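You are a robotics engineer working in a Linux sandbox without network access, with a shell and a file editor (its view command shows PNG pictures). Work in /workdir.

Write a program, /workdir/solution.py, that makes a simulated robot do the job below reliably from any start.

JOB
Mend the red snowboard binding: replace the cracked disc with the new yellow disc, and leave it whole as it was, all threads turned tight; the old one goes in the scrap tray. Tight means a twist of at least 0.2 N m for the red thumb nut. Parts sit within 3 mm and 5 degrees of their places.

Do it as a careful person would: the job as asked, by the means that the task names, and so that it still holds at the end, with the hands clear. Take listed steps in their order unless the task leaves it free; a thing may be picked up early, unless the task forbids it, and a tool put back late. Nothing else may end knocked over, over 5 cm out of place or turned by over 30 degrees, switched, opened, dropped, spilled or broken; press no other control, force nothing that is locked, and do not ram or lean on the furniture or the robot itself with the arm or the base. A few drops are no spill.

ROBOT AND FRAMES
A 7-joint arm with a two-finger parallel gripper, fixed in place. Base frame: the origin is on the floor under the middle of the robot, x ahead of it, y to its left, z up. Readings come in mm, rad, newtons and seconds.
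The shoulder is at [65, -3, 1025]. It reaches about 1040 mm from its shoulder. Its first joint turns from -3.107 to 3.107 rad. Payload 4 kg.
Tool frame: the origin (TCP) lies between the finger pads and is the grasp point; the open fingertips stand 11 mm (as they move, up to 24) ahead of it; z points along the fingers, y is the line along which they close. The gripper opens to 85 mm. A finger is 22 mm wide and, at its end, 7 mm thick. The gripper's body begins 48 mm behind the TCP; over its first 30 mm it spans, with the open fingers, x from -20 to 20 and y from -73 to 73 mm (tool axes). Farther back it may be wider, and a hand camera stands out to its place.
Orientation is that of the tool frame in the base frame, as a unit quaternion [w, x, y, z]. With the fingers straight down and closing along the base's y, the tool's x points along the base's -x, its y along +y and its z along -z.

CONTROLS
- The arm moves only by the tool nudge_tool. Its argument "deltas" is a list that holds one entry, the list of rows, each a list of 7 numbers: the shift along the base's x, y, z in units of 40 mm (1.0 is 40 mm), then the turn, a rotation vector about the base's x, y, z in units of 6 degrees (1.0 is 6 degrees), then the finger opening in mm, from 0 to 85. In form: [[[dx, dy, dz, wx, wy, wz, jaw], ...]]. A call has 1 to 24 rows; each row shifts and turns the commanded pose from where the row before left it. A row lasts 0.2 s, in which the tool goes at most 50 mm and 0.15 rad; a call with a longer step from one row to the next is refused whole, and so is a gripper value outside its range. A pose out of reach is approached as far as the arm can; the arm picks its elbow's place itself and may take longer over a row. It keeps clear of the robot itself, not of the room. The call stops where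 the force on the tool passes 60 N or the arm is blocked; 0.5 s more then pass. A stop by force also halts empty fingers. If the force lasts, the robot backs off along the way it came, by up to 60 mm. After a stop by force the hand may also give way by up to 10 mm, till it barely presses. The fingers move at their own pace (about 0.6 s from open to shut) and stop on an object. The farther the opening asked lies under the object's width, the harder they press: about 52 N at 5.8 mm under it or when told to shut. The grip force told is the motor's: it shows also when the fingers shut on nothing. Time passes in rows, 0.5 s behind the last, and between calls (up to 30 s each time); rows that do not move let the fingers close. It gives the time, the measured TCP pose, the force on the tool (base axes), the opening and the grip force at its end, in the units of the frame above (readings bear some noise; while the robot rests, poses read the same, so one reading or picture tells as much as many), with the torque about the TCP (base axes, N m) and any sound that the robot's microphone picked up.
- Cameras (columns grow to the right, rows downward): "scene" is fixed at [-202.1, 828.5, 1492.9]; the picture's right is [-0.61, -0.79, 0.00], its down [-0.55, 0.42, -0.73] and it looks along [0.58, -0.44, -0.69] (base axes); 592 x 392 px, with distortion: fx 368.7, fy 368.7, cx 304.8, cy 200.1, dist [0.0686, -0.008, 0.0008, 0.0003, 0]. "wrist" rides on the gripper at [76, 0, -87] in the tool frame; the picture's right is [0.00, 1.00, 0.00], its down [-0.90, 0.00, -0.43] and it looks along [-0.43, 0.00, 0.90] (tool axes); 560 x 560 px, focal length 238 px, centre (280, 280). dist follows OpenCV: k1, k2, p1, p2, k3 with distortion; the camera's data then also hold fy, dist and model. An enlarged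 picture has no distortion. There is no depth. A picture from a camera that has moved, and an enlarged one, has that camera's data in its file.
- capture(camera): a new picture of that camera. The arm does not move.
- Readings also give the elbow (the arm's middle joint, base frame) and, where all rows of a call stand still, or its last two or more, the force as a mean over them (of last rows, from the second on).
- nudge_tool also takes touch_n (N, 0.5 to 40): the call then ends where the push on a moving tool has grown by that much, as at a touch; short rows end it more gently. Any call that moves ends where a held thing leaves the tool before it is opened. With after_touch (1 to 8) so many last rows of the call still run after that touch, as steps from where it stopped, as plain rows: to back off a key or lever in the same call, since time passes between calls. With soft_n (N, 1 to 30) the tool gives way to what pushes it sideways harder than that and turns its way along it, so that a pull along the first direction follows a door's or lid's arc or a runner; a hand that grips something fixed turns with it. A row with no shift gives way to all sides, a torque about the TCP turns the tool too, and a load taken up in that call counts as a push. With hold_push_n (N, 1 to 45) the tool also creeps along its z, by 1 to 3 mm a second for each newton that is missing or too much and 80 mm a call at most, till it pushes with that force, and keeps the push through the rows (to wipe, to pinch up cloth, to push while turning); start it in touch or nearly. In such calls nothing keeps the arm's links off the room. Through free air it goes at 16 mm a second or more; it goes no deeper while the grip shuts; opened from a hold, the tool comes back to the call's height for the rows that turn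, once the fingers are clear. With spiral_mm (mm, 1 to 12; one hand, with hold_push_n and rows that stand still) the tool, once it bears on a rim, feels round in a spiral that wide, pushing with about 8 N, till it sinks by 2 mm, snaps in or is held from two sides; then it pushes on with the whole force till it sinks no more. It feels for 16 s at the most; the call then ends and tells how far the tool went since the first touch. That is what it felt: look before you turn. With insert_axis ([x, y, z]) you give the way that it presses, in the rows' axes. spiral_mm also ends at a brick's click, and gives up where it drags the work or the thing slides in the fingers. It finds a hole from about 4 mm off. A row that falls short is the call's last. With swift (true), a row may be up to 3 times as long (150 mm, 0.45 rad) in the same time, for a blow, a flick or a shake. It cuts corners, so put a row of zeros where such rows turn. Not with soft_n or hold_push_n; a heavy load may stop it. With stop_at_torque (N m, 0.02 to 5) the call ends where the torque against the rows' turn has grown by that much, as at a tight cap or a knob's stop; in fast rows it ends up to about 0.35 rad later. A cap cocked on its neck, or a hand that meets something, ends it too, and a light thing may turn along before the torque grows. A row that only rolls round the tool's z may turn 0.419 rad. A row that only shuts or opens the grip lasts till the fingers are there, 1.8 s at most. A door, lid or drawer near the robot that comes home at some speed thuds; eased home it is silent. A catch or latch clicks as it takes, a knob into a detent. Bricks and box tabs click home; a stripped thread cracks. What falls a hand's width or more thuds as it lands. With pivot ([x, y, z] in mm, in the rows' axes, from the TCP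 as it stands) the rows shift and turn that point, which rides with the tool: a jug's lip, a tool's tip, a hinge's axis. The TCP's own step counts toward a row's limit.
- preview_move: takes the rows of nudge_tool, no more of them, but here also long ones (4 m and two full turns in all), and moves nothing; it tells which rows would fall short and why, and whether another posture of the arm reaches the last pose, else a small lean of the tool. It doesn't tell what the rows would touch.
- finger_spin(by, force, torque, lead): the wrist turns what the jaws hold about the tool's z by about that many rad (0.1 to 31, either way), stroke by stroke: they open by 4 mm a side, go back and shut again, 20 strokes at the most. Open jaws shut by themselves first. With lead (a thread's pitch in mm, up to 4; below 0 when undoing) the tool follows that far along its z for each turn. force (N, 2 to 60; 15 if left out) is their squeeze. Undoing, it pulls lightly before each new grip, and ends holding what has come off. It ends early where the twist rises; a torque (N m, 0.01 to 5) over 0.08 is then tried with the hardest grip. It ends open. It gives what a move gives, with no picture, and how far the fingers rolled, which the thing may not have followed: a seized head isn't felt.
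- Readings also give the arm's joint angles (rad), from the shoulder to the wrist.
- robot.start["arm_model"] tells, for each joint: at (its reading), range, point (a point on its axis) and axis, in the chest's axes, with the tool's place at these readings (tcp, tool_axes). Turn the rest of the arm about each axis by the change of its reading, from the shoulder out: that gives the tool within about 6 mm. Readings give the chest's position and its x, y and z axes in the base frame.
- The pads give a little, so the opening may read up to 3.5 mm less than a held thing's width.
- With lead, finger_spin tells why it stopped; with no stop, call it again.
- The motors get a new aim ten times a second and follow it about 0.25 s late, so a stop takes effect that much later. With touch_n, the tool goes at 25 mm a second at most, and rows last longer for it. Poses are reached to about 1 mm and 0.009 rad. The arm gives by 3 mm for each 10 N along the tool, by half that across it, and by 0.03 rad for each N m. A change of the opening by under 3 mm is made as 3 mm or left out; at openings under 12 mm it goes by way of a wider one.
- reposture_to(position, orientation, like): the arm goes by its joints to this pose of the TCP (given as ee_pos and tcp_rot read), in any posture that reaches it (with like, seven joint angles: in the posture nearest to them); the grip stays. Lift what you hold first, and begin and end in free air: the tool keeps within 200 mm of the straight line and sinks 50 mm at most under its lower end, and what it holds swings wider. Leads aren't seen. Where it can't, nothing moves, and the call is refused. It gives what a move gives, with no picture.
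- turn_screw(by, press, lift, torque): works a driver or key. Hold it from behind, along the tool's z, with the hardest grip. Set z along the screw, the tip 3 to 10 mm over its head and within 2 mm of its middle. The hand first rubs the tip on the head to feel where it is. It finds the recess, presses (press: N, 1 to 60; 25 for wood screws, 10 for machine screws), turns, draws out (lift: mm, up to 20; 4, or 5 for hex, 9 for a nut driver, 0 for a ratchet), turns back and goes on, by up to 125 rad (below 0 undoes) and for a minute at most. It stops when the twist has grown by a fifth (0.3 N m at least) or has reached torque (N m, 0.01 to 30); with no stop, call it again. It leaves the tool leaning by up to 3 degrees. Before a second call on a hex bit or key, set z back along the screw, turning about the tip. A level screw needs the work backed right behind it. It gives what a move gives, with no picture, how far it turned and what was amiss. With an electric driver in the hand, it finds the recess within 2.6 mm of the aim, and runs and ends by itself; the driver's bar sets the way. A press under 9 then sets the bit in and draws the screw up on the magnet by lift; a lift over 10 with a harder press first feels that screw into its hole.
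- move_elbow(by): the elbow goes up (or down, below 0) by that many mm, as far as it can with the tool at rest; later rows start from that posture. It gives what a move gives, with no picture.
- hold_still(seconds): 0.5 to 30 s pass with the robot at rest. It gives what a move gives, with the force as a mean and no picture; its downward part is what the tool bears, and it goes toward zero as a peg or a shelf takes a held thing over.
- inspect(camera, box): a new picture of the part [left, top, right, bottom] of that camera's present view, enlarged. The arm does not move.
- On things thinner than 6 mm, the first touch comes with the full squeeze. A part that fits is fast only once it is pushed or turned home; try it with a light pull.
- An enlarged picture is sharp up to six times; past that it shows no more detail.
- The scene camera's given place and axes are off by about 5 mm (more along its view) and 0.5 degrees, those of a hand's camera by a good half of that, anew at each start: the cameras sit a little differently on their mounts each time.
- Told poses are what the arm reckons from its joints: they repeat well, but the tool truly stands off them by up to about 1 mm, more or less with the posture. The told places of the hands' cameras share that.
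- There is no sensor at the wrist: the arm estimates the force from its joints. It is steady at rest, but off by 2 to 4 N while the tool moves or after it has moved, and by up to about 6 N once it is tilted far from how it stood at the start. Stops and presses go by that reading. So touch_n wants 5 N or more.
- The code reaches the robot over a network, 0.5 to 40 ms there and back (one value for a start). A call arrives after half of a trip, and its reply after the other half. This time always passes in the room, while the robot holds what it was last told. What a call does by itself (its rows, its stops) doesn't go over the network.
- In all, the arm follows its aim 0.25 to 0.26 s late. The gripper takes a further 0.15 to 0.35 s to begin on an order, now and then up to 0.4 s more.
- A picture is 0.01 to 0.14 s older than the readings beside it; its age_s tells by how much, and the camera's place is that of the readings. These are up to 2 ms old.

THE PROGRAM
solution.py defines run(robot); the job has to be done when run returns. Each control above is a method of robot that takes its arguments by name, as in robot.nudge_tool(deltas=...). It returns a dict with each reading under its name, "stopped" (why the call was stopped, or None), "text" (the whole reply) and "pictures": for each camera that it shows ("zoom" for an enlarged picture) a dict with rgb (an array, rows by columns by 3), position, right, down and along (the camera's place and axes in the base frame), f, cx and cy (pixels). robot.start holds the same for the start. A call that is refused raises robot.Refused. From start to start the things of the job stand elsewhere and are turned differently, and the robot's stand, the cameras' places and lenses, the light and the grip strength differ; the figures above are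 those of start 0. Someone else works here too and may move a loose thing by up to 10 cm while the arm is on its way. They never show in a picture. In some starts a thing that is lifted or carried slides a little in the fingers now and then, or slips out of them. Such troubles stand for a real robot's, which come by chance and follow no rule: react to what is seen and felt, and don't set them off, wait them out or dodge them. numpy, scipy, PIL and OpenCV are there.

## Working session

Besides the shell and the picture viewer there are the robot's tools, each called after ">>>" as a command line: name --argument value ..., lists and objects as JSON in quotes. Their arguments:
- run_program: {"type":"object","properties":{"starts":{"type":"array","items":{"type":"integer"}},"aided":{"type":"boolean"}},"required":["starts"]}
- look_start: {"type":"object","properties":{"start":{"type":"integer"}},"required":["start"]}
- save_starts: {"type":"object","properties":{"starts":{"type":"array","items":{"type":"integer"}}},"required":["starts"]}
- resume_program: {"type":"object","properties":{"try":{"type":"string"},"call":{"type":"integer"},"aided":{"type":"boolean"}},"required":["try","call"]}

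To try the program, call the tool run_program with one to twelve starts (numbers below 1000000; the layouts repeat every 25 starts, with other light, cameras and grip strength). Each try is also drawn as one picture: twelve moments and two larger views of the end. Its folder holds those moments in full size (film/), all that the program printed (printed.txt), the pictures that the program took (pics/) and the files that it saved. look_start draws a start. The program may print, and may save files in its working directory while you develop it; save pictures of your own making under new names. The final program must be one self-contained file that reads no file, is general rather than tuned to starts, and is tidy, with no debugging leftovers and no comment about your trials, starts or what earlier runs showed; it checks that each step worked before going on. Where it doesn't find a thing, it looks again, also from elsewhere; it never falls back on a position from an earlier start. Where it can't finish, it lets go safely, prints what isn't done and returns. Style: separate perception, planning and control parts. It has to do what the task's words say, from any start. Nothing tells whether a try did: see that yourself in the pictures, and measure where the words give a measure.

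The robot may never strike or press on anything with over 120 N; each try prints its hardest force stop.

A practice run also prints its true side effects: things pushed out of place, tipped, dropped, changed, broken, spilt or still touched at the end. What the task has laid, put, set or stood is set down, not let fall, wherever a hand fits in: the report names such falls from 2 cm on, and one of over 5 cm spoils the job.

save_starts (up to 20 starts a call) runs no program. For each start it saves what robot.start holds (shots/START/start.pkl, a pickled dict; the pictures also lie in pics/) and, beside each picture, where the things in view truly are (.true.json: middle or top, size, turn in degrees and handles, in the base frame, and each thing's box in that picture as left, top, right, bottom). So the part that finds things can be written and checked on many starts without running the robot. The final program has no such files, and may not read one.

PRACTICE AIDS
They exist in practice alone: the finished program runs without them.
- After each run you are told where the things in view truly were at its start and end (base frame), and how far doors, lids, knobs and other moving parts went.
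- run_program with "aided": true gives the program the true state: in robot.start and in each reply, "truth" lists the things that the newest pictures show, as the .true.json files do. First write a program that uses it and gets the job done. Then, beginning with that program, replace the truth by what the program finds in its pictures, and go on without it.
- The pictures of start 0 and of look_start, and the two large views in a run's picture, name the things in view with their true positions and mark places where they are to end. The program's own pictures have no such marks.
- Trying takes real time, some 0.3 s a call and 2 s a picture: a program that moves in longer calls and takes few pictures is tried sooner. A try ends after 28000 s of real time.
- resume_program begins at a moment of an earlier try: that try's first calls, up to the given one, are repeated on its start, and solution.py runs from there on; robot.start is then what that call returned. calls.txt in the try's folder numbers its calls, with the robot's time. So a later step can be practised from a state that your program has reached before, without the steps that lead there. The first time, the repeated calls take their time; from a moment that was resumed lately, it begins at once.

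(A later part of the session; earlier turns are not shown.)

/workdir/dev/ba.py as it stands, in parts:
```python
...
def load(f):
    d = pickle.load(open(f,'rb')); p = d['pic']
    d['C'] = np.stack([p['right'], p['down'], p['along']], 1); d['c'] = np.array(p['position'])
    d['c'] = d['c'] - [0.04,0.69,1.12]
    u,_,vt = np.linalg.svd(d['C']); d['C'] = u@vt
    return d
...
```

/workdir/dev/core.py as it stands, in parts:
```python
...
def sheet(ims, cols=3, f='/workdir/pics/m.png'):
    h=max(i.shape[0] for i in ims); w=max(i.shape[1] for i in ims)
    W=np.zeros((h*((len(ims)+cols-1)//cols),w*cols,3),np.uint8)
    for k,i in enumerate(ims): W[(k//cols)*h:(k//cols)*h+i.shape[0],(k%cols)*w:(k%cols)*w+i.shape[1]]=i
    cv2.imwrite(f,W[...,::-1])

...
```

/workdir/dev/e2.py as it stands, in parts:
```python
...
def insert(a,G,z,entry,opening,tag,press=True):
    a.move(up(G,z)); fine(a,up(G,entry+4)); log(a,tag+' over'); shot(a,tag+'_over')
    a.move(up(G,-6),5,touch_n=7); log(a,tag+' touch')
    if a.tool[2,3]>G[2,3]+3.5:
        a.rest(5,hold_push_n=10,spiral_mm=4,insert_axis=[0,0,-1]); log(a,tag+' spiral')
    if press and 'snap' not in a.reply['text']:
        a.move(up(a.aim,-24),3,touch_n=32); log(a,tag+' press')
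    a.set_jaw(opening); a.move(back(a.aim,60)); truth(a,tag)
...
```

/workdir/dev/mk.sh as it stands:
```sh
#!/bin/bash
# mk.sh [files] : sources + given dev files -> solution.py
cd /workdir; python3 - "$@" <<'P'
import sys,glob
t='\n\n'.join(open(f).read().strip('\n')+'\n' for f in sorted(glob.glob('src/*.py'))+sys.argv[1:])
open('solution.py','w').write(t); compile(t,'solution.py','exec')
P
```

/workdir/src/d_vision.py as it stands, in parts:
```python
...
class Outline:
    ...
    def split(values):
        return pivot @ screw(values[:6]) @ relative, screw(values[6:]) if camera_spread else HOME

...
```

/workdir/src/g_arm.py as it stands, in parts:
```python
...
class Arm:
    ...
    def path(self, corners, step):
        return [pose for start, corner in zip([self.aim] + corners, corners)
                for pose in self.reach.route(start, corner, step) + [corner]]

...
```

View /workdir/pics/m.png

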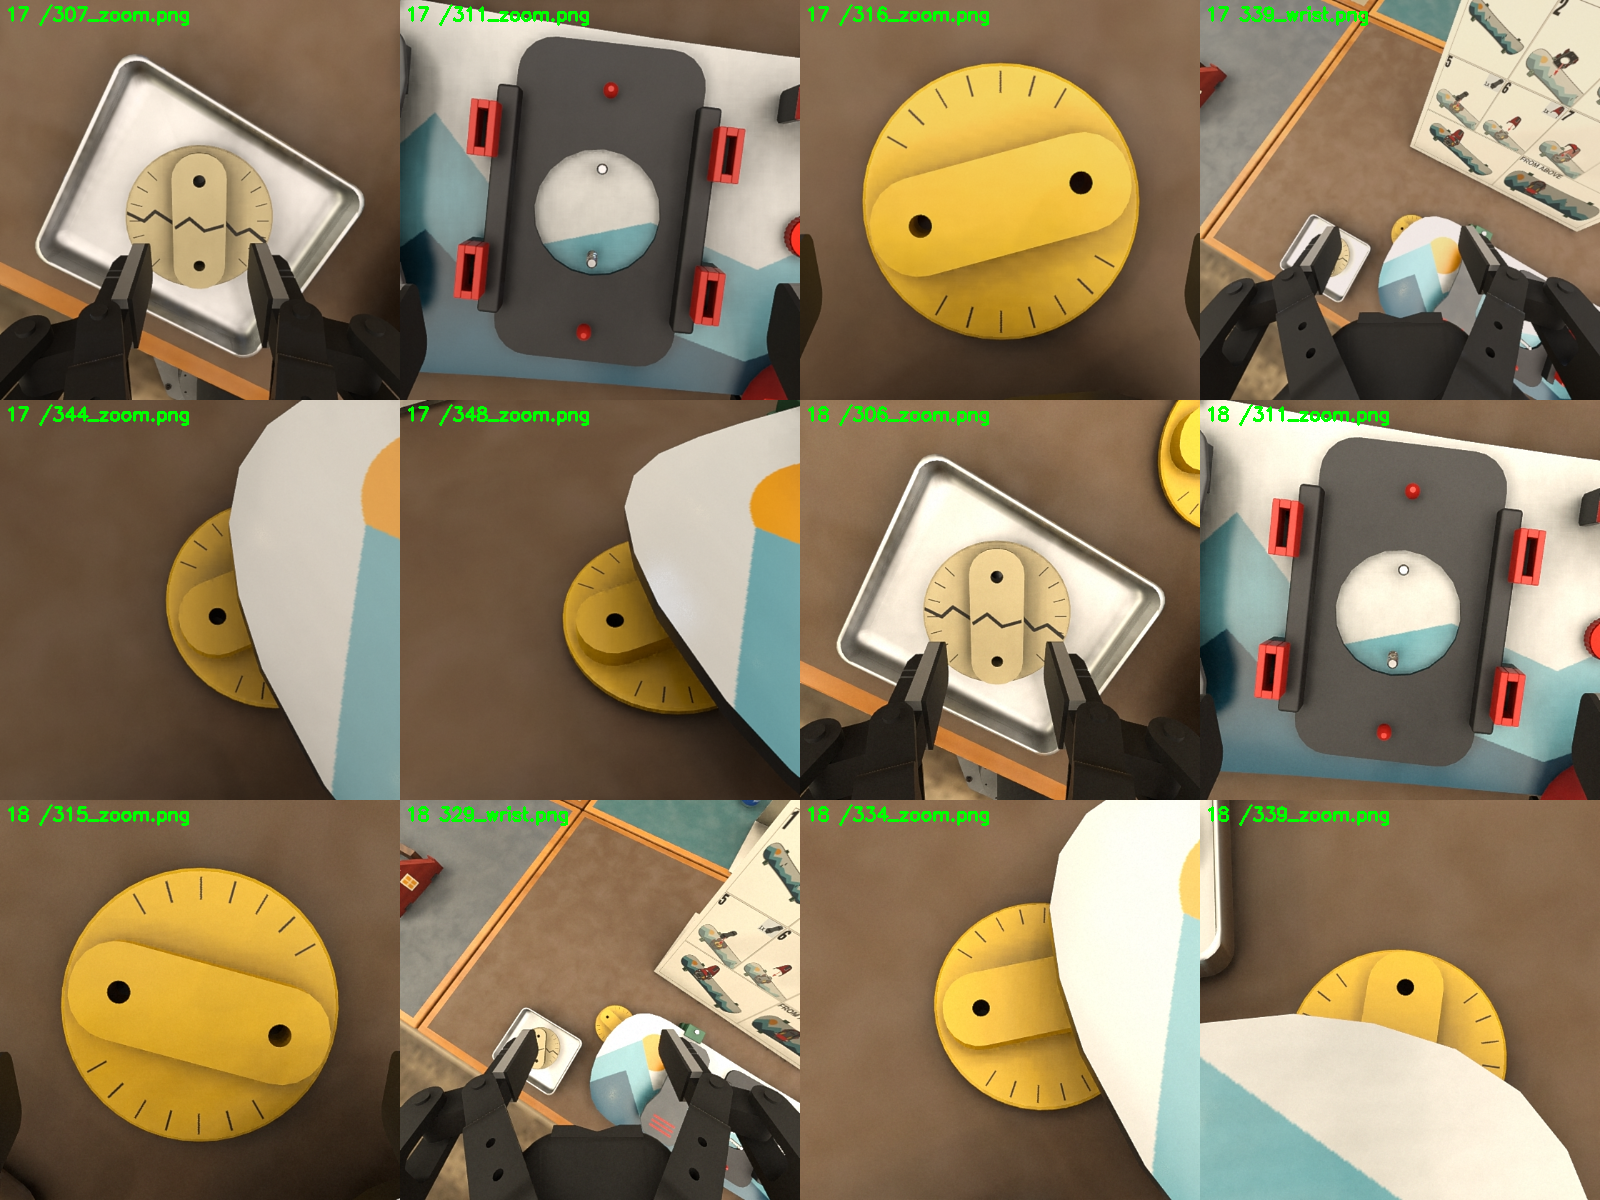

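```bash
cd /workdir; grep -hE "take True.*w=(7|8)[0-9]\.|MISSED" runs/0*/log.txt | cut -c1-170 | head -40; for f in runs/0*/log.txt; do grep -HE "take True.*w=(7|8)[0-9]\.|MISSED yellow" $f | cut -d: -f1; done | uniq -c
cat > dev/e6.py <<'E'

def run(robot):
    r=robot.start
    print({k:r[k] for k in ('time_s','ee_pos','tcp_rot','wrist_force','grip_width','grasp_force','stopped')}); print(r['text'][:600])
E
dev/mk.sh dev/e6.py
```

```text
[412]  take True cost 32 p=[194.5 171.9  -9.3] l=[  3. -10.] f=15 F=[-0. -0.  4.] w=79.9 goal [0. 0. 0.][0. 0. 0.]
[416]  take True cost 56 p=[124.9 362.8  -8.3] l=[ 27. -13.] f=64 F=[-0. -2.  1.] w=80.0 goal [0. 0. 0.][ 0.  0. 180.]
[427]  take True cost 52 p=[164.2 314.4  -6.9] l=[ 18. -24.] f=37 F=[-2. -0.  0.] w=80.0 goal [0. 0. 0.][ 0.  0. 180.]
[426]  take True cost 32 p=[195.2 170.5  -9.2] l=[  3. -10.] f=15 F=[ 1. -1.  2.] w=79.9 goal [0. 0. 0.][0. 0. 0.]
[419]  take True cost 32 p=[184.3 249.3  -8.7] l=[ 5. -9.] f=30 F=[0. 0. 4.] w=79.9 goal [0. 0. 0.][0. 0. 0.]
[418]  take True cost 44 p=[120.2 490.8  -9.1] l=[  8. -19.] f=26 F=[ 0.  1. -2.] w=80.0 goal [0. 0. 0.][ 0.  0. 180.]
[428]  take True cost 59 p=[150.7 443.8  -8.4] l=[ 14. -32.] f=25 F=[ 1. -1.  2.] w=80.0 goal [0. 0. 0.][ 0.  0. 180.]
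[438]  take True cost 57 p=[130.5 359.3  -8.6] l=[ 31. -15.] f=64 F=[ 1. -2.  1.] w=80.0 goal [0. 0. 0.][ 0.  0. 180.]
[477]  take True cost 52 p=[165.9 311.7  -6.5] l=[ 19. -24.] f=37 F=[-1.  1.  3.] w=80.0 goal [0. 0. 0.][ 0.  0. 180.]
[436]  take True cost 59 p=[149.9 444.   -7.3] l=[ 14. -32.] f=24 F=[ 1. -2.  3.] w=80.0 goal [0. 0. 0.][0. 0. 0.]
[467]  take True cost 56 p=[126.  362.4  -8.2] l=[ 27. -13.] f=65 F=[-1. -1.  1.] w=80.0 goal [0. 0. 0.][0. 0. 0.]
[422]  take True cost 32 p=[187.8 246.4  -8.9] l=[ 5. -9.] f=30 F=[-1.  0.  4.] w=80.0 goal [0. 0. 0.][ 0.  0. 180.]
[465]  take True cost 43 p=[116.9 490.   -9.7] l=[  9. -18.] f=26 F=[-1.  0. -1.] w=80.0 goal [0. 0. 0.][0. 0. 0.]
[433]  take True cost 53 p=[163.  314.4  -7.8] l=[ 18. -24.] f=37 F=[2. 1. 3.] w=79.9 goal [0. 0. 0.][ 0.  0. 180.]
[432]  take True cost 59 p=[153.  441.9  -7.9] l=[ 14. -32.] f=25 F=[ 0. -1.  2.] w=80.0 goal [0. 0. 0.][ 0.  0. 180.]
[436]  take True cost 32 p=[194.3 172.1  -8.7] l=[  3. -10.] f=15 F=[-1. -1.  4.] w=79.9 goal [0. 0. 0.][0. 0. 0.]
[288]   MISSED footbed 54 29.9
[393]  take True cost 17 p=[-116.    55.3    9.2] l=[ 13. -10.] f=-10 F=[-1.  0.  3.] w=76.0 goal [ -4.7 135.  -5. ][0. 0. 0.]
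[765]  take True cost 37 p=[195.4 170.5  -9.2] l=[  3. -10.] f=15 F=[-0. -1.  4.] w=79.9 goal [0. 0. 0.][0. 0. 0.]
[443]  take True cost 38 p=[186.9 246.8  -8.9] l=[ 5. -9.] f=30 F=[-1.  1.  2.] w=80.1 goal [0. 0. 0.][0. 0. 0.]
[489]  take True cost 54 p=[119.4 489.5  -7.9] l=[  9. -18.] f=26 F=[ 1. -0.  1.] w=80.1 goal [0. 0. 0.][ 0.  0. 180.]
[484]  take True cost 68 p=[152.2 443.1  -7.7] l=[ 14. -32.] f=24 F=[ 1. -0.  3.] w=80.0 goal [0. 0. 0.][0. 0. 0.]
[551]  take True cost 64 p=[125.  363.   -8.6] l=[ 27. -13.] f=64 F=[-2. -1.  1.] w=80.0 goal [0. 0. 0.][0. 0. 0.]
[490]   MISSED thumb nut 24 0.0
[669]  take True cost 59 p=[163.4 313.5  -7.2] l=[ 19. -24.] f=38 F=[-0.  1.  2.] w=80.0 goal [0. 0. 0.][ 0.  0. 180.]
[1317]   MISSED strap 7 11.5
[1428]   MISSED strap 7 11.5
[1546]   MISSED strap 7 11.5
[519]  take True cost 37 p=[192.4 172.6  -9.7] l=[  3. -10.] f=15 F=[-0. -3.  2.] w=79.9 goal [0. 0. 0.][0. 0. 0.]
[572]   MISSED cracked disc 76 30.0
[657]   MISSED cracked disc 76 0.0
[764]  take True cost 38 p=[184.8 248.4  -9.1] l=[ 5. -8.] f=30 F=[-0.  1.  2.] w=80.1 goal [0. 0. 0.][0. 0. 0.]
[562]  take True cost 55 p=[118.5 490.6  -8.9] l=[  8. -18.] f=26 F=[ 0. -1.  1.] w=80.1 goal [0. 0. 0.][ 0.  0. 180.]
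[457]  take True cost 68 p=[146.9 445.3  -7.8] l=[ 14. -32.] f=25 F=[ 2. -1.  1.] w=80.0 goal [0. 0. 0.][0. 0. 0.]
[541]   MISSED cracked disc 76 80.0
[603]   MISSED cracked disc 76 30.0
[667]   MISSED cracked disc 76 30.4
[736]  take True cost 65 p=[125.9 361.4  -7.9] l=[ 31. -15.] f=64 F=[ 1. -2.  0.] w=80.0 goal [0. 0. 0.][0. 0. 0.]
[508]   MISSED yellow disc 30 29.9
[506]  take True cost 62 p=[170.6 311.4  -8.9] l=[ 16. -22.] f=35 F=[-1.  1.  0.] w=79.9 goal [0. 0. 0.][ 0.  0. 180.]
      1 runs/018_start0/log.txt
      1 runs/018_start5/log.txt
      1 runs/018_start6/log.txt
      1 runs/019_start0/log.txt
      1 runs/019_start26/log.txt
      1 runs/019_start28/log.txt
      1 runs/019_start37/log.txt
      1 runs/019_start5/log.txt
      1 runs/019_start6/log.txt
      1 runs/020_start37/log.txt
      1 runs/020_start5/log.txt
      1 runs/020_start51/log.txt
      1 runs/020_start53/log.txt
      1 runs/020_start56/log.txt
      1 runs/020_start62/log.txt
      1 runs/020_start75/log.txt
      2 runs/022_start0/log.txt
      1 runs/022_start1/log.txt
      1 runs/022_start3/log.txt
      1 runs/022_start37/log.txt
      1 runs/022_start5/log.txt
      1 runs/022_start6/log.txt
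      1 runs/023_start0/log.txt
      1 runs/023_start1/log.txt
      1 runs/023_start3/log.txt
      1 runs/023_start37/log.txt
      1 runs/023_start5/log.txt
      1 runs/023_start54/log.txt
      1 runs/023_start81/log.txt
      1 runs/026_start0/log.txt
      1 runs/026_start103/log.txt
      1 runs/026_start105/log.txt
      1 runs/026_start112/log.txt
      1 runs/026_start81/log.txt
```

View /workdir/runs/027_start22/film.png

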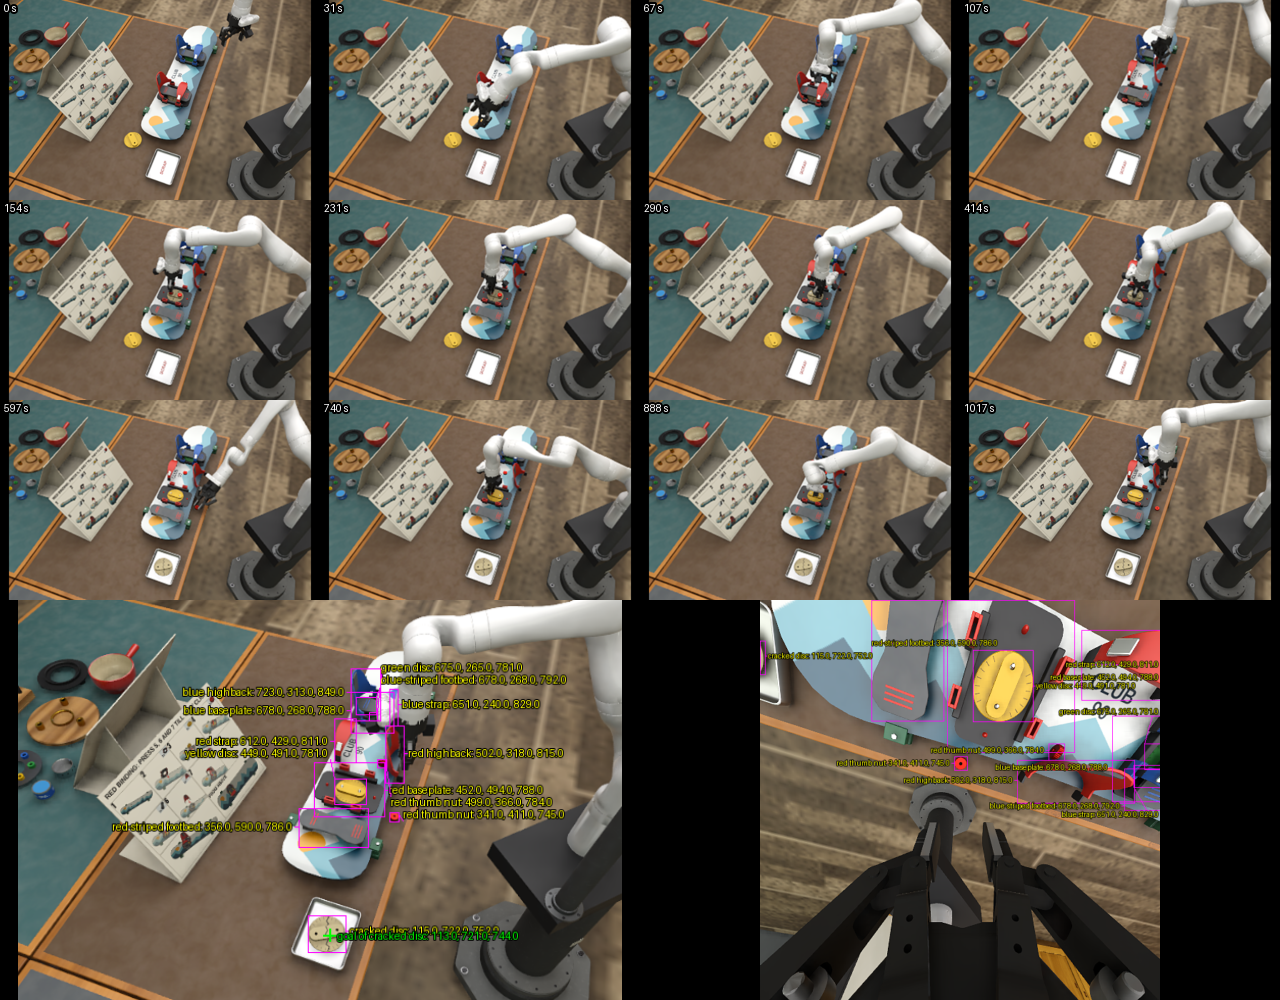

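```bash
cd /workdir; python3 - <<'E'
import sys; sys.path.insert(0,'dev')
from core import *
fs=sorted(glob.glob(f'/workdir/runs/027_start22/pics/*.png')); fs=[f for f in fs if int(f.split('/')[-1][:3])>335]
print(len(fs))
ims=[]
for f in fs:
    im=cv2.resize(cv2.imread(f)[...,::-1],(200,200),interpolation=cv2.INTER_AREA); im=np.ascontiguousarray(im); cv2.putText(im,f"{f.split('/')[-1][:5]}",(5,16),0,.55,(0,255,0),2); ims.append(im)
sheet(ims,10)
E
```

```text
47
```

View /workdir/pics/m.png

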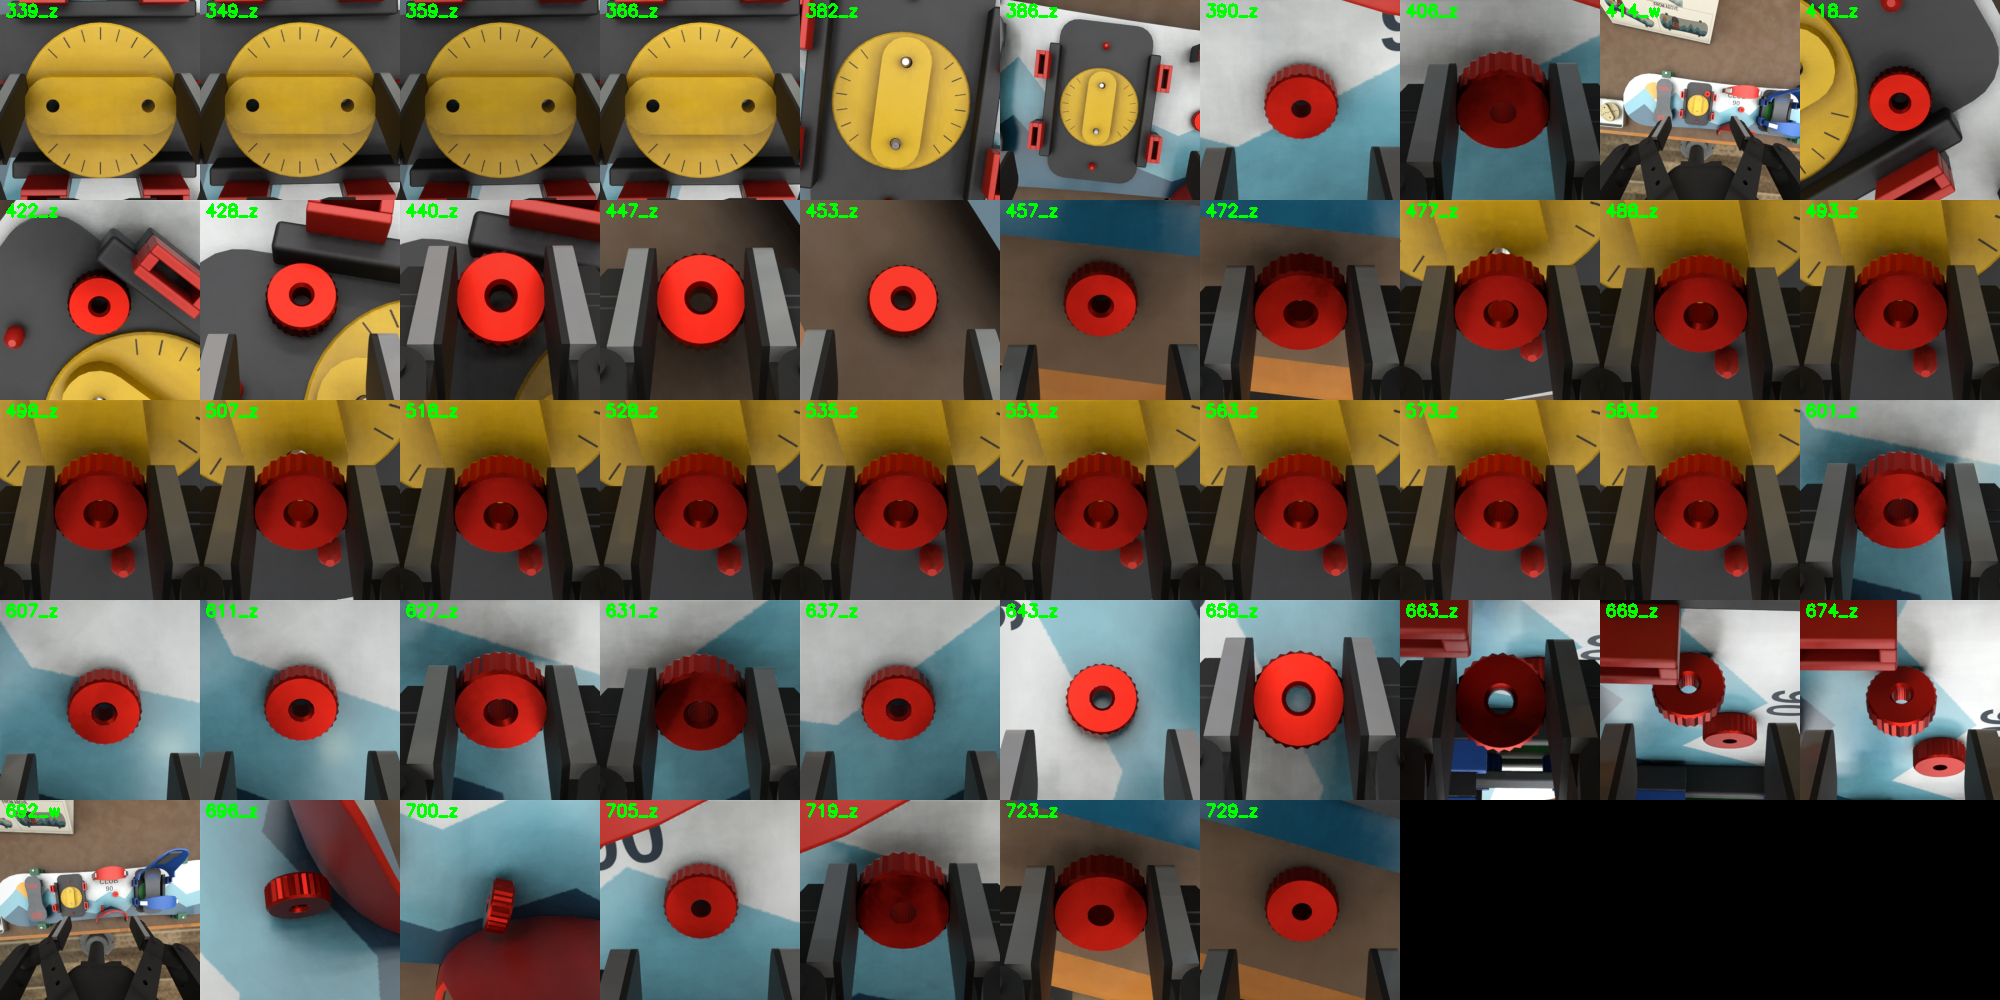

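>>> resume_program --try "027_start17" --call 288 --aided true

```text
start 17: the program ran to its end; ended at 451 s after 0 calls; force stops 0; side effects: none; picture: runs/028_start17/film.png
truly, at the start (base frame, mm): red baseplate middle [452.0, 494.0, 788.0], turned -45.0 degrees; yellow disc middle [292.0, 778.0, 748.0], turned -64.0 degrees; red-striped footbed middle [452.0, 495.0, 792.0], turned -45.0 degrees; red highback middle [497.0, 540.0, 849.0], turned -45.0 degrees; red strap middle [424.0, 467.0, 829.0], turned -45.0 degrees; cracked disc middle [449.0, 491.0, 781.0], turned -45.0 degrees; bind scrap top [113.0, 721.0, 744.0], turned -45.0 degrees; blue strap middle [651.0, 240.0, 829.0], turned -45.0 degrees; blue-striped footbed middle [678.0, 268.0, 792.0], turned -45.0 degrees; green disc middle [675.0, 265.0, 781.0], turned -45.0 degrees; blue baseplate middle [678.0, 268.0, 788.0], turned -45.0 degrees; blue highback middle [723.0, 313.0, 849.0], turned -45.0 degrees
truly, at the end (base frame, mm): red baseplate middle [452.0, 494.0, 788.0], turned -45.0 degrees; yellow disc middle [296.0, 712.0, 748.0], turned 40.0 degrees; red thumb nut middle [580.0, 361.0, 777.0], turned 25.0 degrees; red-striped footbed middle [356.0, 589.0, 786.0], turned -45.0 degrees; red highback middle [503.0, 319.0, 815.0], turned -45.0 degrees; red strap middle [611.0, 428.0, 811.0], turned -45.0 degrees; cracked disc middle [114.0, 721.0, 752.0], turned -15.0 degrees; bind scrap top [113.0, 721.0, 744.0], turned -45.0 degrees; scrap tray middle [113.0, 721.0, 752.0], turned -45.0 degrees; leaflet middle [570.0, 831.0, 873.0], turned -45.0 degrees
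{'time_s': 451.4, 'ee_pos': [292.9, 782.9, 769.3], 'tcp_rot': [-0.169, 0.621, 0.752, 0.139], 'wrist_force': [-1.4, 0.6, -0.2], 'grip_width': 0.0, 'grasp_force': 42.1, 'stopped': 'stopped in row 1: the held thing left the tool; the commanded pose is now the measured one'}
time_s: 451.4
ee_pos: [292.9, 782.9, 769.3]
tcp_rot: [-0.169, 0.621, 0.752, 0.139]
wrist_force: [-1.4, 0.6, -0.2]
mean force: [-1.29, 0.58, 5.15]
wrist_torque: [-0.18, -0.07, 0.0]
grip_width: 0.0
grasp_force: 42.1
joint angles: [1.052, 1.34, -0.613, 0.585, 0.417, 0.915, 0.464]
elbow: [267.8, 352.1, 1123.8]
joints allow a turn about the tool's z of: [3.84, -2.793]
chest position: [-0.2, 0.1, 1024.8]
chest axes: [[1.0, 0.0, 0.0], [0.0, 1.0, 0.0], [0.0, 0.0, 1.0]]
stopped in row 1: the held thing left the tool; the commanded pose is now the measured one
```

```bash
cd /workdir; python3 - <<'E'
import glob,json
calls=[l.split() for l in open('/workdir/runs/027_start22/calls.txt') if l[0].isdigit()]
pics=[f.split('/')[-1] for f in sorted(glob.glob('/workdir/runs/027_start22/pics/*.png'))][2:]
pc=[c for c in calls if c[3] in('inspect','capture')]
print(len(pics),len(pc))
m=dict((c[0],p) for c,p in zip(pc,pics))
for c in calls:
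    if int(c[0])>590 or (c[0] in m and int(c[0])>340): print(c[0],c[1],c[3][:7],m.get(c[0],''),end=' | ')
print()
for n in ('658_zoom','663_zoom','669_zoom','674_zoom'): print(n,json.load(open(f'/workdir/runs/027_start22/pics/{n}.json')))
E
head -3 runs/027_start22/calls.txt
```

```text
84 84
344 499.3 inspect 386_zoom.png | 348 502.3 inspect 390_zoom.png | 363 514.6 inspect 406_zoom.png | 371 528.6 capture 414_wrist.png | 375 532.5 inspect 418_zoom.png | 379 537.1 inspect 422_zoom.png | 384 572.8 inspect 428_zoom.png | 396 583.5 inspect 440_zoom.png | 402 598.1 inspect 447_zoom.png | 408 603.4 inspect 453_zoom.png | 412 607.8 inspect 457_zoom.png | 427 620.3 inspect 472_zoom.png | 432 627.5 inspect 477_zoom.png | 442 634.2 inspect 488_zoom.png | 447 637.2 inspect 493_zoom.png | 452 640.3 inspect 498_zoom.png | 461 661.7 inspect 507_zoom.png | 471 668.6 inspect 518_zoom.png | 481 675.2 inspect 528_zoom.png | 488 679.8 inspect 535_zoom.png | 505 707.3 inspect 553_zoom.png | 515 714.1 inspect 563_zoom.png | 525 720.7 inspect 573_zoom.png | 535 727.3 inspect 583_zoom.png | 552 752.7 inspect 601_zoom.png | 558 758.4 inspect 607_zoom.png | 562 777.6 inspect 611_zoom.png | 577 791.3 inspect 627_zoom.png | 581 796.2 inspect 631_zoom.png | 587 801.5 inspect 637_zoom.png | 591 830.8 nudge_t  | 592 830.8 inspect 643_zoom.png | 593 831.0 preview  | 594 832.8 nudge_t  | 595 833.5 nudge_t  | 596 834.2 nudge_t  | 597 834.9 nudge_t  | 598 835.6 nudge_t  | 599 836.3 nudge_t  | 600 837.0 nudge_t  | 601 837.8 nudge_t  | 602 840.1 nudge_t  | 603 841.2 nudge_t  | 604 842.1 nudge_t  | 605 843.2 nudge_t  | 606 843.9 nudge_t  | 607 843.9 inspect 658_zoom.png | 608 844.2 preview  | 609 849.5 nudge_t  | 610 851.7 nudge_t  | 611 852.4 nudge_t  | 612 852.4 inspect 663_zoom.png | 613 853.6 nudge_t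  | 614 855.1 nudge_t  | 615 856.3 nudge_t  | 616 857.6 nudge_t  | 617 858.3 nudge_t  | 618 858.3 inspect 669_zoom.png | 619 888.3 preview  | 620 890.2 nudge_t  | 621 891.0 nudge_t  | 622 891.0 inspect 674_zoom.png | 623 891.2 preview  | 624 893.0 nudge_t  | 625 893.7 nudge_t  | 626 894.4 nudge_t  | 627 895.1 nudge_t  | 628 895.8 nudge_t  | 629 896.5 nudge_t  | 630 897.2 nudge_t  | 631 898.1 nudge_t  | 632 900.4 nudge_t  | 633 901.5 nudge_t  | 634 902.5 nudge_t  | 635 903.8 nudge_t  | 636 905.1 nudge_t  | 637 905.2 preview  | 638 909.9 nudge_t  | 639 910.6 nudge_t  | 640 910.6 capture 692_wrist.png | 641 911.4 preview  | 642 916.1 nudge_t  | 643 916.9 nudge_t  | 644 916.9 inspect 696_zoom.png | 645 916.9 preview  | 646 922.0 nudge_t  | 647 922.8 nudge_t  | 648 922.8 inspect 700_zoom.png | 649 952.8 preview  | 650 954.7 nudge_t  | 651 955.4 nudge_t  | 652 955.4 inspect 705_zoom.png | 653 955.6 preview  | 654 956.5 nudge_t  | 655 957.2 nudge_t  | 656 957.9 nudge_t  | 657 958.8 nudge_t  | 658 959.5 nudge_t  | 659 960.2 nudge_t  | 660 960.9 nudge_t  | 661 963.2 nudge_t  | 662 964.5 nudge_t  | 663 965.5 nudge_t  | 664 966.6 nudge_t  | 665 967.3 nudge_t  | 666 967.3 inspect 719_zoom.png | 667 967.6 preview  | 668 972.9 nudge_t  | 669 973.6 nudge_t  | 670 973.6 inspect 723_zoom.png | 671 974.8 nudge_t  | 672 976.1 nudge_t  | 673 977.2 nudge_t  | 674 978.3 nudge_t  | 675 979.0 nudge_t  | 676 979.1 inspect 729_zoom.png | 677 1016.8 nudge_t  | 
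658_zoom {'position': [515.1, 403.4, 926.9], 'right': [-0.6871, -0.7266, -0.0019], 'down': [-0.6951, 0.6581, -0.2895], 'along': [0.2115, -0.1976, -0.9571], 'f': 1430.3, 'cx': 264.9, 'cy': -78.3, 'age_s': 0.02}
663_zoom {'position': [429.3, 489.0, 834.5], 'right': [0.7022, 0.7119, -0.0115], 'down': [0.3272, -0.3083, 0.8933], 'along': [0.6324, -0.6311, -0.4493], 'f': 1430.3, 'cx': 271.0, 'cy': -72.3, 'age_s': 0.017}
669_zoom {'position': [409.8, 508.0, 856.8], 'right': [0.6958, 0.7179, -0.0219], 'down': [0.34, -0.3024, 0.8905], 'along': [0.6326, -0.6271, -0.4545], 'f': 1430.3, 'cx': 271.0, 'cy': 156.6, 'age_s': 0.04}
674_zoom {'position': [409.8, 501.9, 878.9], 'right': [0.7021, 0.712, -0.0021], 'down': [0.4069, -0.3988, 0.8219], 'along': [0.5844, -0.5779, -0.5697], 'f': 1430.3, 'cx': 271.0, 'cy': 174.6, 'age_s': 0.04}
1 0.3 s capture
2 3.1 s nudge_tool
3 3.4 s preview_move
```

```bash
cd /workdir; cat dev/t20.py dev/t13.py; cat dev/layouts.py | head -40; cat dev/inject.py dev/mki.py; cat dev/brief.sh; cat dev/ed.py
```

```text
from core import *
from layouts import layout
def droop(R,tool):
    wrist=S.apply(tool,(0,0,-S.WRIST_TO_TCP))-R.post; span=S.length(wrist)
    corner=np.arccos((span**2+S.FOREARM**2-S.UPPER_ARM**2)/(2*span*S.FOREARM)); slope=np.arcsin(wrist[2]/span)-corner
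    f,u=(np.append(S.unit(wrist[:2])*np.cos(a),np.sin(a)) for a in (slope,slope-np.pi/2))
    return np.degrees([np.arccos(f@tool[:3,2]),np.arcsin(u@tool[:3,2])]).round()
for k in range(13):
    T=layout(k); bp=T['red baseplate']; yaw=bp['yaw']+90
    s=np.array(T['red highback']['centre'][:2])-bp['centre'][:2]; yaw+=180*round((S.heading(s)-yaw)/180)
    F=S.shift(*bp['centre'][:2],772)@S.rot_z(yaw)@S.shift(-4.2,0,0); post=S.apply(S.inv(F),(60,0,1025))
    b=S.Bench(); R=S.Reach(post); P=S.Planner(b,R); out=[]
    y=T.get('yellow disc'); tr=T.get('bind scrap')
    if y: b.new_disc.pose=S.shift(*S.apply(S.inv(F),y['centre'])[:2],-32.5)@S.rot_z(y['yaw']+90-yaw)
    if tr: b.tray.pose=S.shift(*S.apply(S.inv(F),tr['top'])[:2],-32)@S.rot_z(tr['yaw']-yaw)
    def do(p,goals):
        r=P.transfer(p,p.pose,goals,p.grips)
        if r is None: out.append(p.name[:4]+' NONE'); p.pose=goals[0]; return
        if 'disc' in p.name or 'high' in p.name: out.append(f"{p.name[:4]} {r.cost:.0f} w{r.grip.width} {droop(R,p.pose@r.grip.pose)}{droop(R,r.goal@r.grip.pose)}")
        p.pose=r.goal; p.fast=False
    for p in (b.strap,b.highback,b.footbed,*b.nuts): do(p,[p.park])
    if tr: do(b.old_disc,[b.tray.pose@S.shift(0,0,3.5)@S.rot_z(a) for a in range(0,360,30)])
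    else: b.old_disc.pose=None
    if y: do(b.new_disc,[S.HOME,S.rot_z(180)])
    print(k,post[:2].round(),y and b.new_disc.pose is not None and S.apply(S.inv(F),y['centre'])[:2].round(),out)
# moved loose things: does the planner get them to their goals?
from core import *
import time
POSTS=[[-523,28],[-622,-72],[-455,-80],[-572,-122],[-522,78],[-622,-23],[-472,-72],[-573,-23]]
rng=np.random.default_rng(int(sys.argv[1])); name=sys.argv[2]
class W(S.Job):
    def __init__(s,b,P): s.bench,s.planner,s.log=b,P,[]
    def take(s,part,t): s.load=part; s.t=t; s.log.append(f"{part.name[:5]}:{S.tilt_of(part.pose@t.grip.pose@S.DOWNWARD):.0f}->{S.apply(t.goal,part.mesh.middle)[:2].round().astype(int)}"); return True
    def lift(s,p): p.fast=False; return True
    def set_down(s,g): s.load.pose=g; return True
    def click_home(s,g): s.load.pose=g; s.load.fast=True; return True
def slide(b,p):
    room=S.Room(b.bodies(p)); z0=S.apply(p.pose,p.mesh.points)[:,2].min()
    room.points=room.points[(room.points[:,2]>z0+2.5)]; room.points=np.vstack([room.points]+[room.points[room.points[:,2]<z0+40]*(1,1,0)+(0,0,z0+5)]*(name=='nut'))
    for _ in range(200):
        a=rng.uniform(0,2*np.pi); d=np.array([np.cos(a),np.sin(a),0]); L=rng.uniform(40,100); turn=rng.uniform(-90,90); best=None; hop=rng.random()<.5
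        for u in np.arange(2,L,2):
            q=S.shift(*d*u)@S.about(p.middle,S.rot_z(turn*u/100))@p.pose; c=S.apply(q,p.mesh.cloud[::2]); m=S.apply(q,p.mesh.middle)
            if not room.misses(c,6) or (z0>-10 and (abs(m[0])>88 or m[1]>200)) or not -130<m[0]<230:
                if hop: continue
                break
            best=q,u
        if best and best[1]>30: return best[0]
bad=0; N=int(sys.argv[3]); kinds={}
for trial in range(N):
    post=np.array(POSTS[trial%8]+[254.]); b=S.Bench(); P=S.Planner(b,S.Reach(post))
    b.new_disc.pose=S.HOME; b.tray.pose=S.shift(-70,400,-32)@S.rot_z(90); b.old_disc.pose=b.tray.pose@S.shift(0,0,3.5)
    if len(sys.argv)>5:
        b.footbed.park=S.shift(0,135,-5)
        for q,xy in zip(b.nuts,eval(sys.argv[5])): q.park=S.shift(*xy)
    for q in (b.strap,b.highback,b.footbed,*b.nuts): q.pose=q.park; q.fast=False
    order=[*b.nuts,b.footbed,b.highback,b.strap]
    p=b.nuts[rng.integers(2)] if name=='nut' else getattr(b,name)
    if name=='new_disc':
        from layouts import layout
        while 1:
            T=layout(int(rng.integers(13)))
            if 'yellow disc' in T and 'bind scrap' in T: break
        bp=T['red baseplate']; yaw=bp['yaw']+90
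        s=np.array(T['red highback']['centre'][:2])-bp['centre'][:2]; yaw+=180*round((S.heading(s)-yaw)/180)
        F=S.shift(*bp['centre'][:2],772)@S.rot_z(yaw)@S.shift(-4.2,0,0); post=P.reach.post=S.apply(S.inv(F),(60,0,1025)); y=T['yellow disc']; tr=T['bind scrap']
        p.pose=S.shift(*S.apply(S.inv(F),y['centre'])[:2],-32.5)@S.rot_z(y['yaw']+90-yaw); b.tray.pose=S.shift(*S.apply(S.inv(F),tr['top'])[:2],-32)@S.rot_z(tr['yaw']-yaw); b.old_disc.pose=b.tray.pose@S.shift(0,0,3.5)
    else:
        for q in order[:order.index(p)]: q.pose=q.home; q.fast=True
    q=slide(b,p)
    if q is None: print('stuck'); continue
    p.note(q,p.pose); at=p.middle.round(); w=W(b,P); t=time.time()
    goals=[p.home@t for t in S.yaws(360,30)] if name=='nut' else [S.HOME,S.rot_z(180)] if name=='new_disc' else [p.home]
    try:
        w.bring(p,goals,w.click_home); ok=True; n=len(w.log)
        for r in order[order.index(p)+1:] if p in order else []:
            w.bring(r,[r.home@t for t in S.yaws(360,30)] if r in b.nuts else [r.home],w.click_home); w.log.pop()
    except S.Trouble as e: ok=False; bad+=1
    kinds[len(w.log)]=kinds.get(len(w.log),0)+1
    if not ok or len(w.log)>int(sys.argv[4]): print('ok ' if ok else 'BAD',post[:2].round(),at[:2],round(S.heading(q[:3,0])),' '.join(w.log),f'{time.time()-t:.0f}s',flush=True)
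print(name,'bad',bad,'of',N,kinds)
import json, pickle, numpy as np
def layout(k):
    T={}
    for c in ('wrist','scene'):
        for t in json.load(open(f'/workdir/shots/{k}/pics/000_{c}.true.json'))['things']: T[t['name']]=t
    return T
if __name__=='__main__':
    for k in range(13):
        T=layout(k); b=T['red baseplate']; yaw=b['yaw']+90
        s=np.array(T['red highback']['centre'][:2])-b['centre'][:2]; a=np.degrees(np.arctan2(s[1],s[0]))
        yaw=yaw+180*round((a-yaw)/180); c,sn=np.cos(np.radians(yaw)),np.sin(np.radians(yaw)); R=np.array([[c,-sn],[sn,c]])
        O=np.array(b['centre'][:2])-R@[4.2,0]; f=lambda p:(R.T@(np.array(p[:2])-O)).round().tolist()
        y=T.get('yellow disc'); t=T.get('bind scrap'); st=pickle.load(open(f'/workdir/shots/{k}/start.pkl','rb'))
        print(k,O.round(),yaw,'robot',f([60,0]),'disc',y and (f(y['centre']),y['yaw']+90-yaw,round(np.hypot(y['centre'][0]-60,y['centre'][1]))),'tray',t and (f(t['top']),t['yaw']-yaw),'tcp',f(st['ee_pos']),st['ee_pos'][2],st['joint angles'][6],st['chest position'][2])
# ---- practice only: drop loads on purpose to exercise the recoveries
KEYS=__KEYS__
PLAN=__PLAN__
STOP=__STOP__
_travel=Arm.travel
def _inj(s,corners,step):
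    j=DBG['job']
    if s.reply['time_s']>1900 and not DBG.get('late'): DBG['late']=1; raise Trouble('time limit')
    if j.load and apart(s.aim,corners[-1])[0]>60:
        for item in DBG['todo']:
            if item[0]==j.load.name:
                item[1]-=1
                if item[1]==0:
                    poses=[]
                    for a,b in zip([s.aim]+corners,corners): poses+=s.reach.route(a,b,step)+[b]
                    xy=np.array([length((q-poses[0])[:2,3]) for q in poses]); cut=int(np.argmax(xy>=item[2]*xy.max()))
                    cut=max(cut-2,0); s.send(poses[:cut]); s.jaw=min(s.width+14,85); s.send(poses[cut:cut+4] or [s.aim]*2)
                    say('INJECT drop',j.load.name,state()); raise Slipped
    return _travel(s,corners,step)
Arm.travel=_inj
def _harness(s,kind,attr,dx,dy,yaw):
    p=getattr(s.bench,attr); new=shift(dx,dy,0)@about(p.middle,rot_z(yaw))@p.pose; say('INJECT',kind,attr)
    if kind=='belief': p.pose=new
    if kind=='push': s.bring(p,[new],s.slide_to,lambda _:True)
_steps=Job.steps
def _st(s):
    p=s.arm.robot.start['pictures']['scene']; k=min(KEYS,key=lambda k:length(np.subtract(KEYS[k],[*p['position'],p['f']]))); DBG['todo']=[list(x) for x in PLAN.get(k,[])] if length(np.subtract(KEYS[k],[*p['position'],p['f']]))<.01 else []
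    for name,step in _steps(s):
        if STOP and name.startswith(STOP): break
        for item in DBG.get('todo',[]):
            if item[0]=='@' and name.startswith(item[1]) and not DBG.get(str(item)):
                DBG[str(item)]=1; yield 'harness',partial(_harness,s,item[2],*item[3:])
        yield name,step
    yield 'last look',lambda:s.face((0,-40,0),380) and s.eyes.wrist()
Job.steps=_st
import sys,pickle,os
plan,stop=eval(sys.argv[1]),sys.argv[2]
keys={}
for k in plan:
    p=pickle.load(open(f'/workdir/shots/{k}/start.pkl','rb'))['pictures']['scene']; keys[k]=[*map(float,p['position']),float(p['f'])]
open('/tmp/inj.py','w').write(open('/workdir/dev/inject.py').read().replace('__KEYS__',repr(keys)).replace('__PLAN__',repr(plan)).replace('__STOP__',repr(stop)))
os.system('/workdir/dev/mk.sh dev/dbg.py /tmp/inj.py')
#!/bin/bash
# brief.sh run : the unusual lines of each log
for d in $(ls -dv /workdir/runs/$1_start*); do echo "== $(basename $d) $(tail -1 $d/log.txt | cut -c1-8) $(head -c 300 $d/printed.txt | tr '\n' ' ')"
python3 - $d <<'P'
import sys,re
L=open(sys.argv[1]+'/log.txt').read().split('\n')
for l in L:
    odd=re.search(r'EXC|UNTANGLED|CANNOT|FAILED|MISSED|make_room|STOPOVER|put_aside|False|Error|INJECT|search (?!yellow)|left the tool|thud|crack\b|blocked|force',l) and 'is_held_down' not in l
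    m=re.search(r'in-hand \d+ moved \[(.*?)\]\[(.*?)\] ([\d.]+)',l)
    if m: odd=max(abs(float(x)) for x in m[1].split())>2.5 or max(abs(float(x)) for x in m[2].split())>3 or float(m[3])<.62
    m=re.search(r'confirm.* True ([\d.]+) moved \[(.*?)\]',l)
    if m: odd=float(m[1])<.76 or float(m[2].split()[0])>3
    if odd: print(re.sub(' +',' ',l)[:190])
P
done
def sub(p,a,b):
    p='/workdir/'+p; t=open(p).read(); assert t.count(a)==1,(p,a,t.count(a)); open(p,'w').write(t.replace(a,b))
def between(p,a,b,new):
    p='/workdir/'+p; t=open(p).read(); i=t.index(a); j=t.index(b,i) if b else len(t); open(p,'w').write(t[:i]+new+t[j:])
```

>>> save_starts --starts '[13,14,15,16,17,18,19,20,21,22,23,24]'

```text
shots/13: start.pkl, pics/000_scene.true.json, pics/000_wrist.true.json
shots/14: start.pkl, pics/000_scene.true.json, pics/000_wrist.true.json
shots/15: start.pkl, pics/000_scene.true.json, pics/000_wrist.true.json
shots/16: start.pkl, pics/000_scene.true.json, pics/000_wrist.true.json
shots/17: start.pkl, pics/000_scene.true.json, pics/000_wrist.true.json
shots/18: start.pkl, pics/000_scene.true.json, pics/000_wrist.true.json
shots/19: start.pkl, pics/000_scene.true.json, pics/000_wrist.true.json
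shots/20: start.pkl, pics/000_scene.true.json, pics/000_wrist.true.json
shots/21: start.pkl, pics/000_scene.true.json, pics/000_wrist.true.json
shots/22: start.pkl, pics/000_scene.true.json, pics/000_wrist.true.json
shots/23: start.pkl, pics/000_scene.true.json, pics/000_wrist.true.json
shots/24: start.pkl, pics/000_scene.true.json, pics/000_wrist.true.json
```

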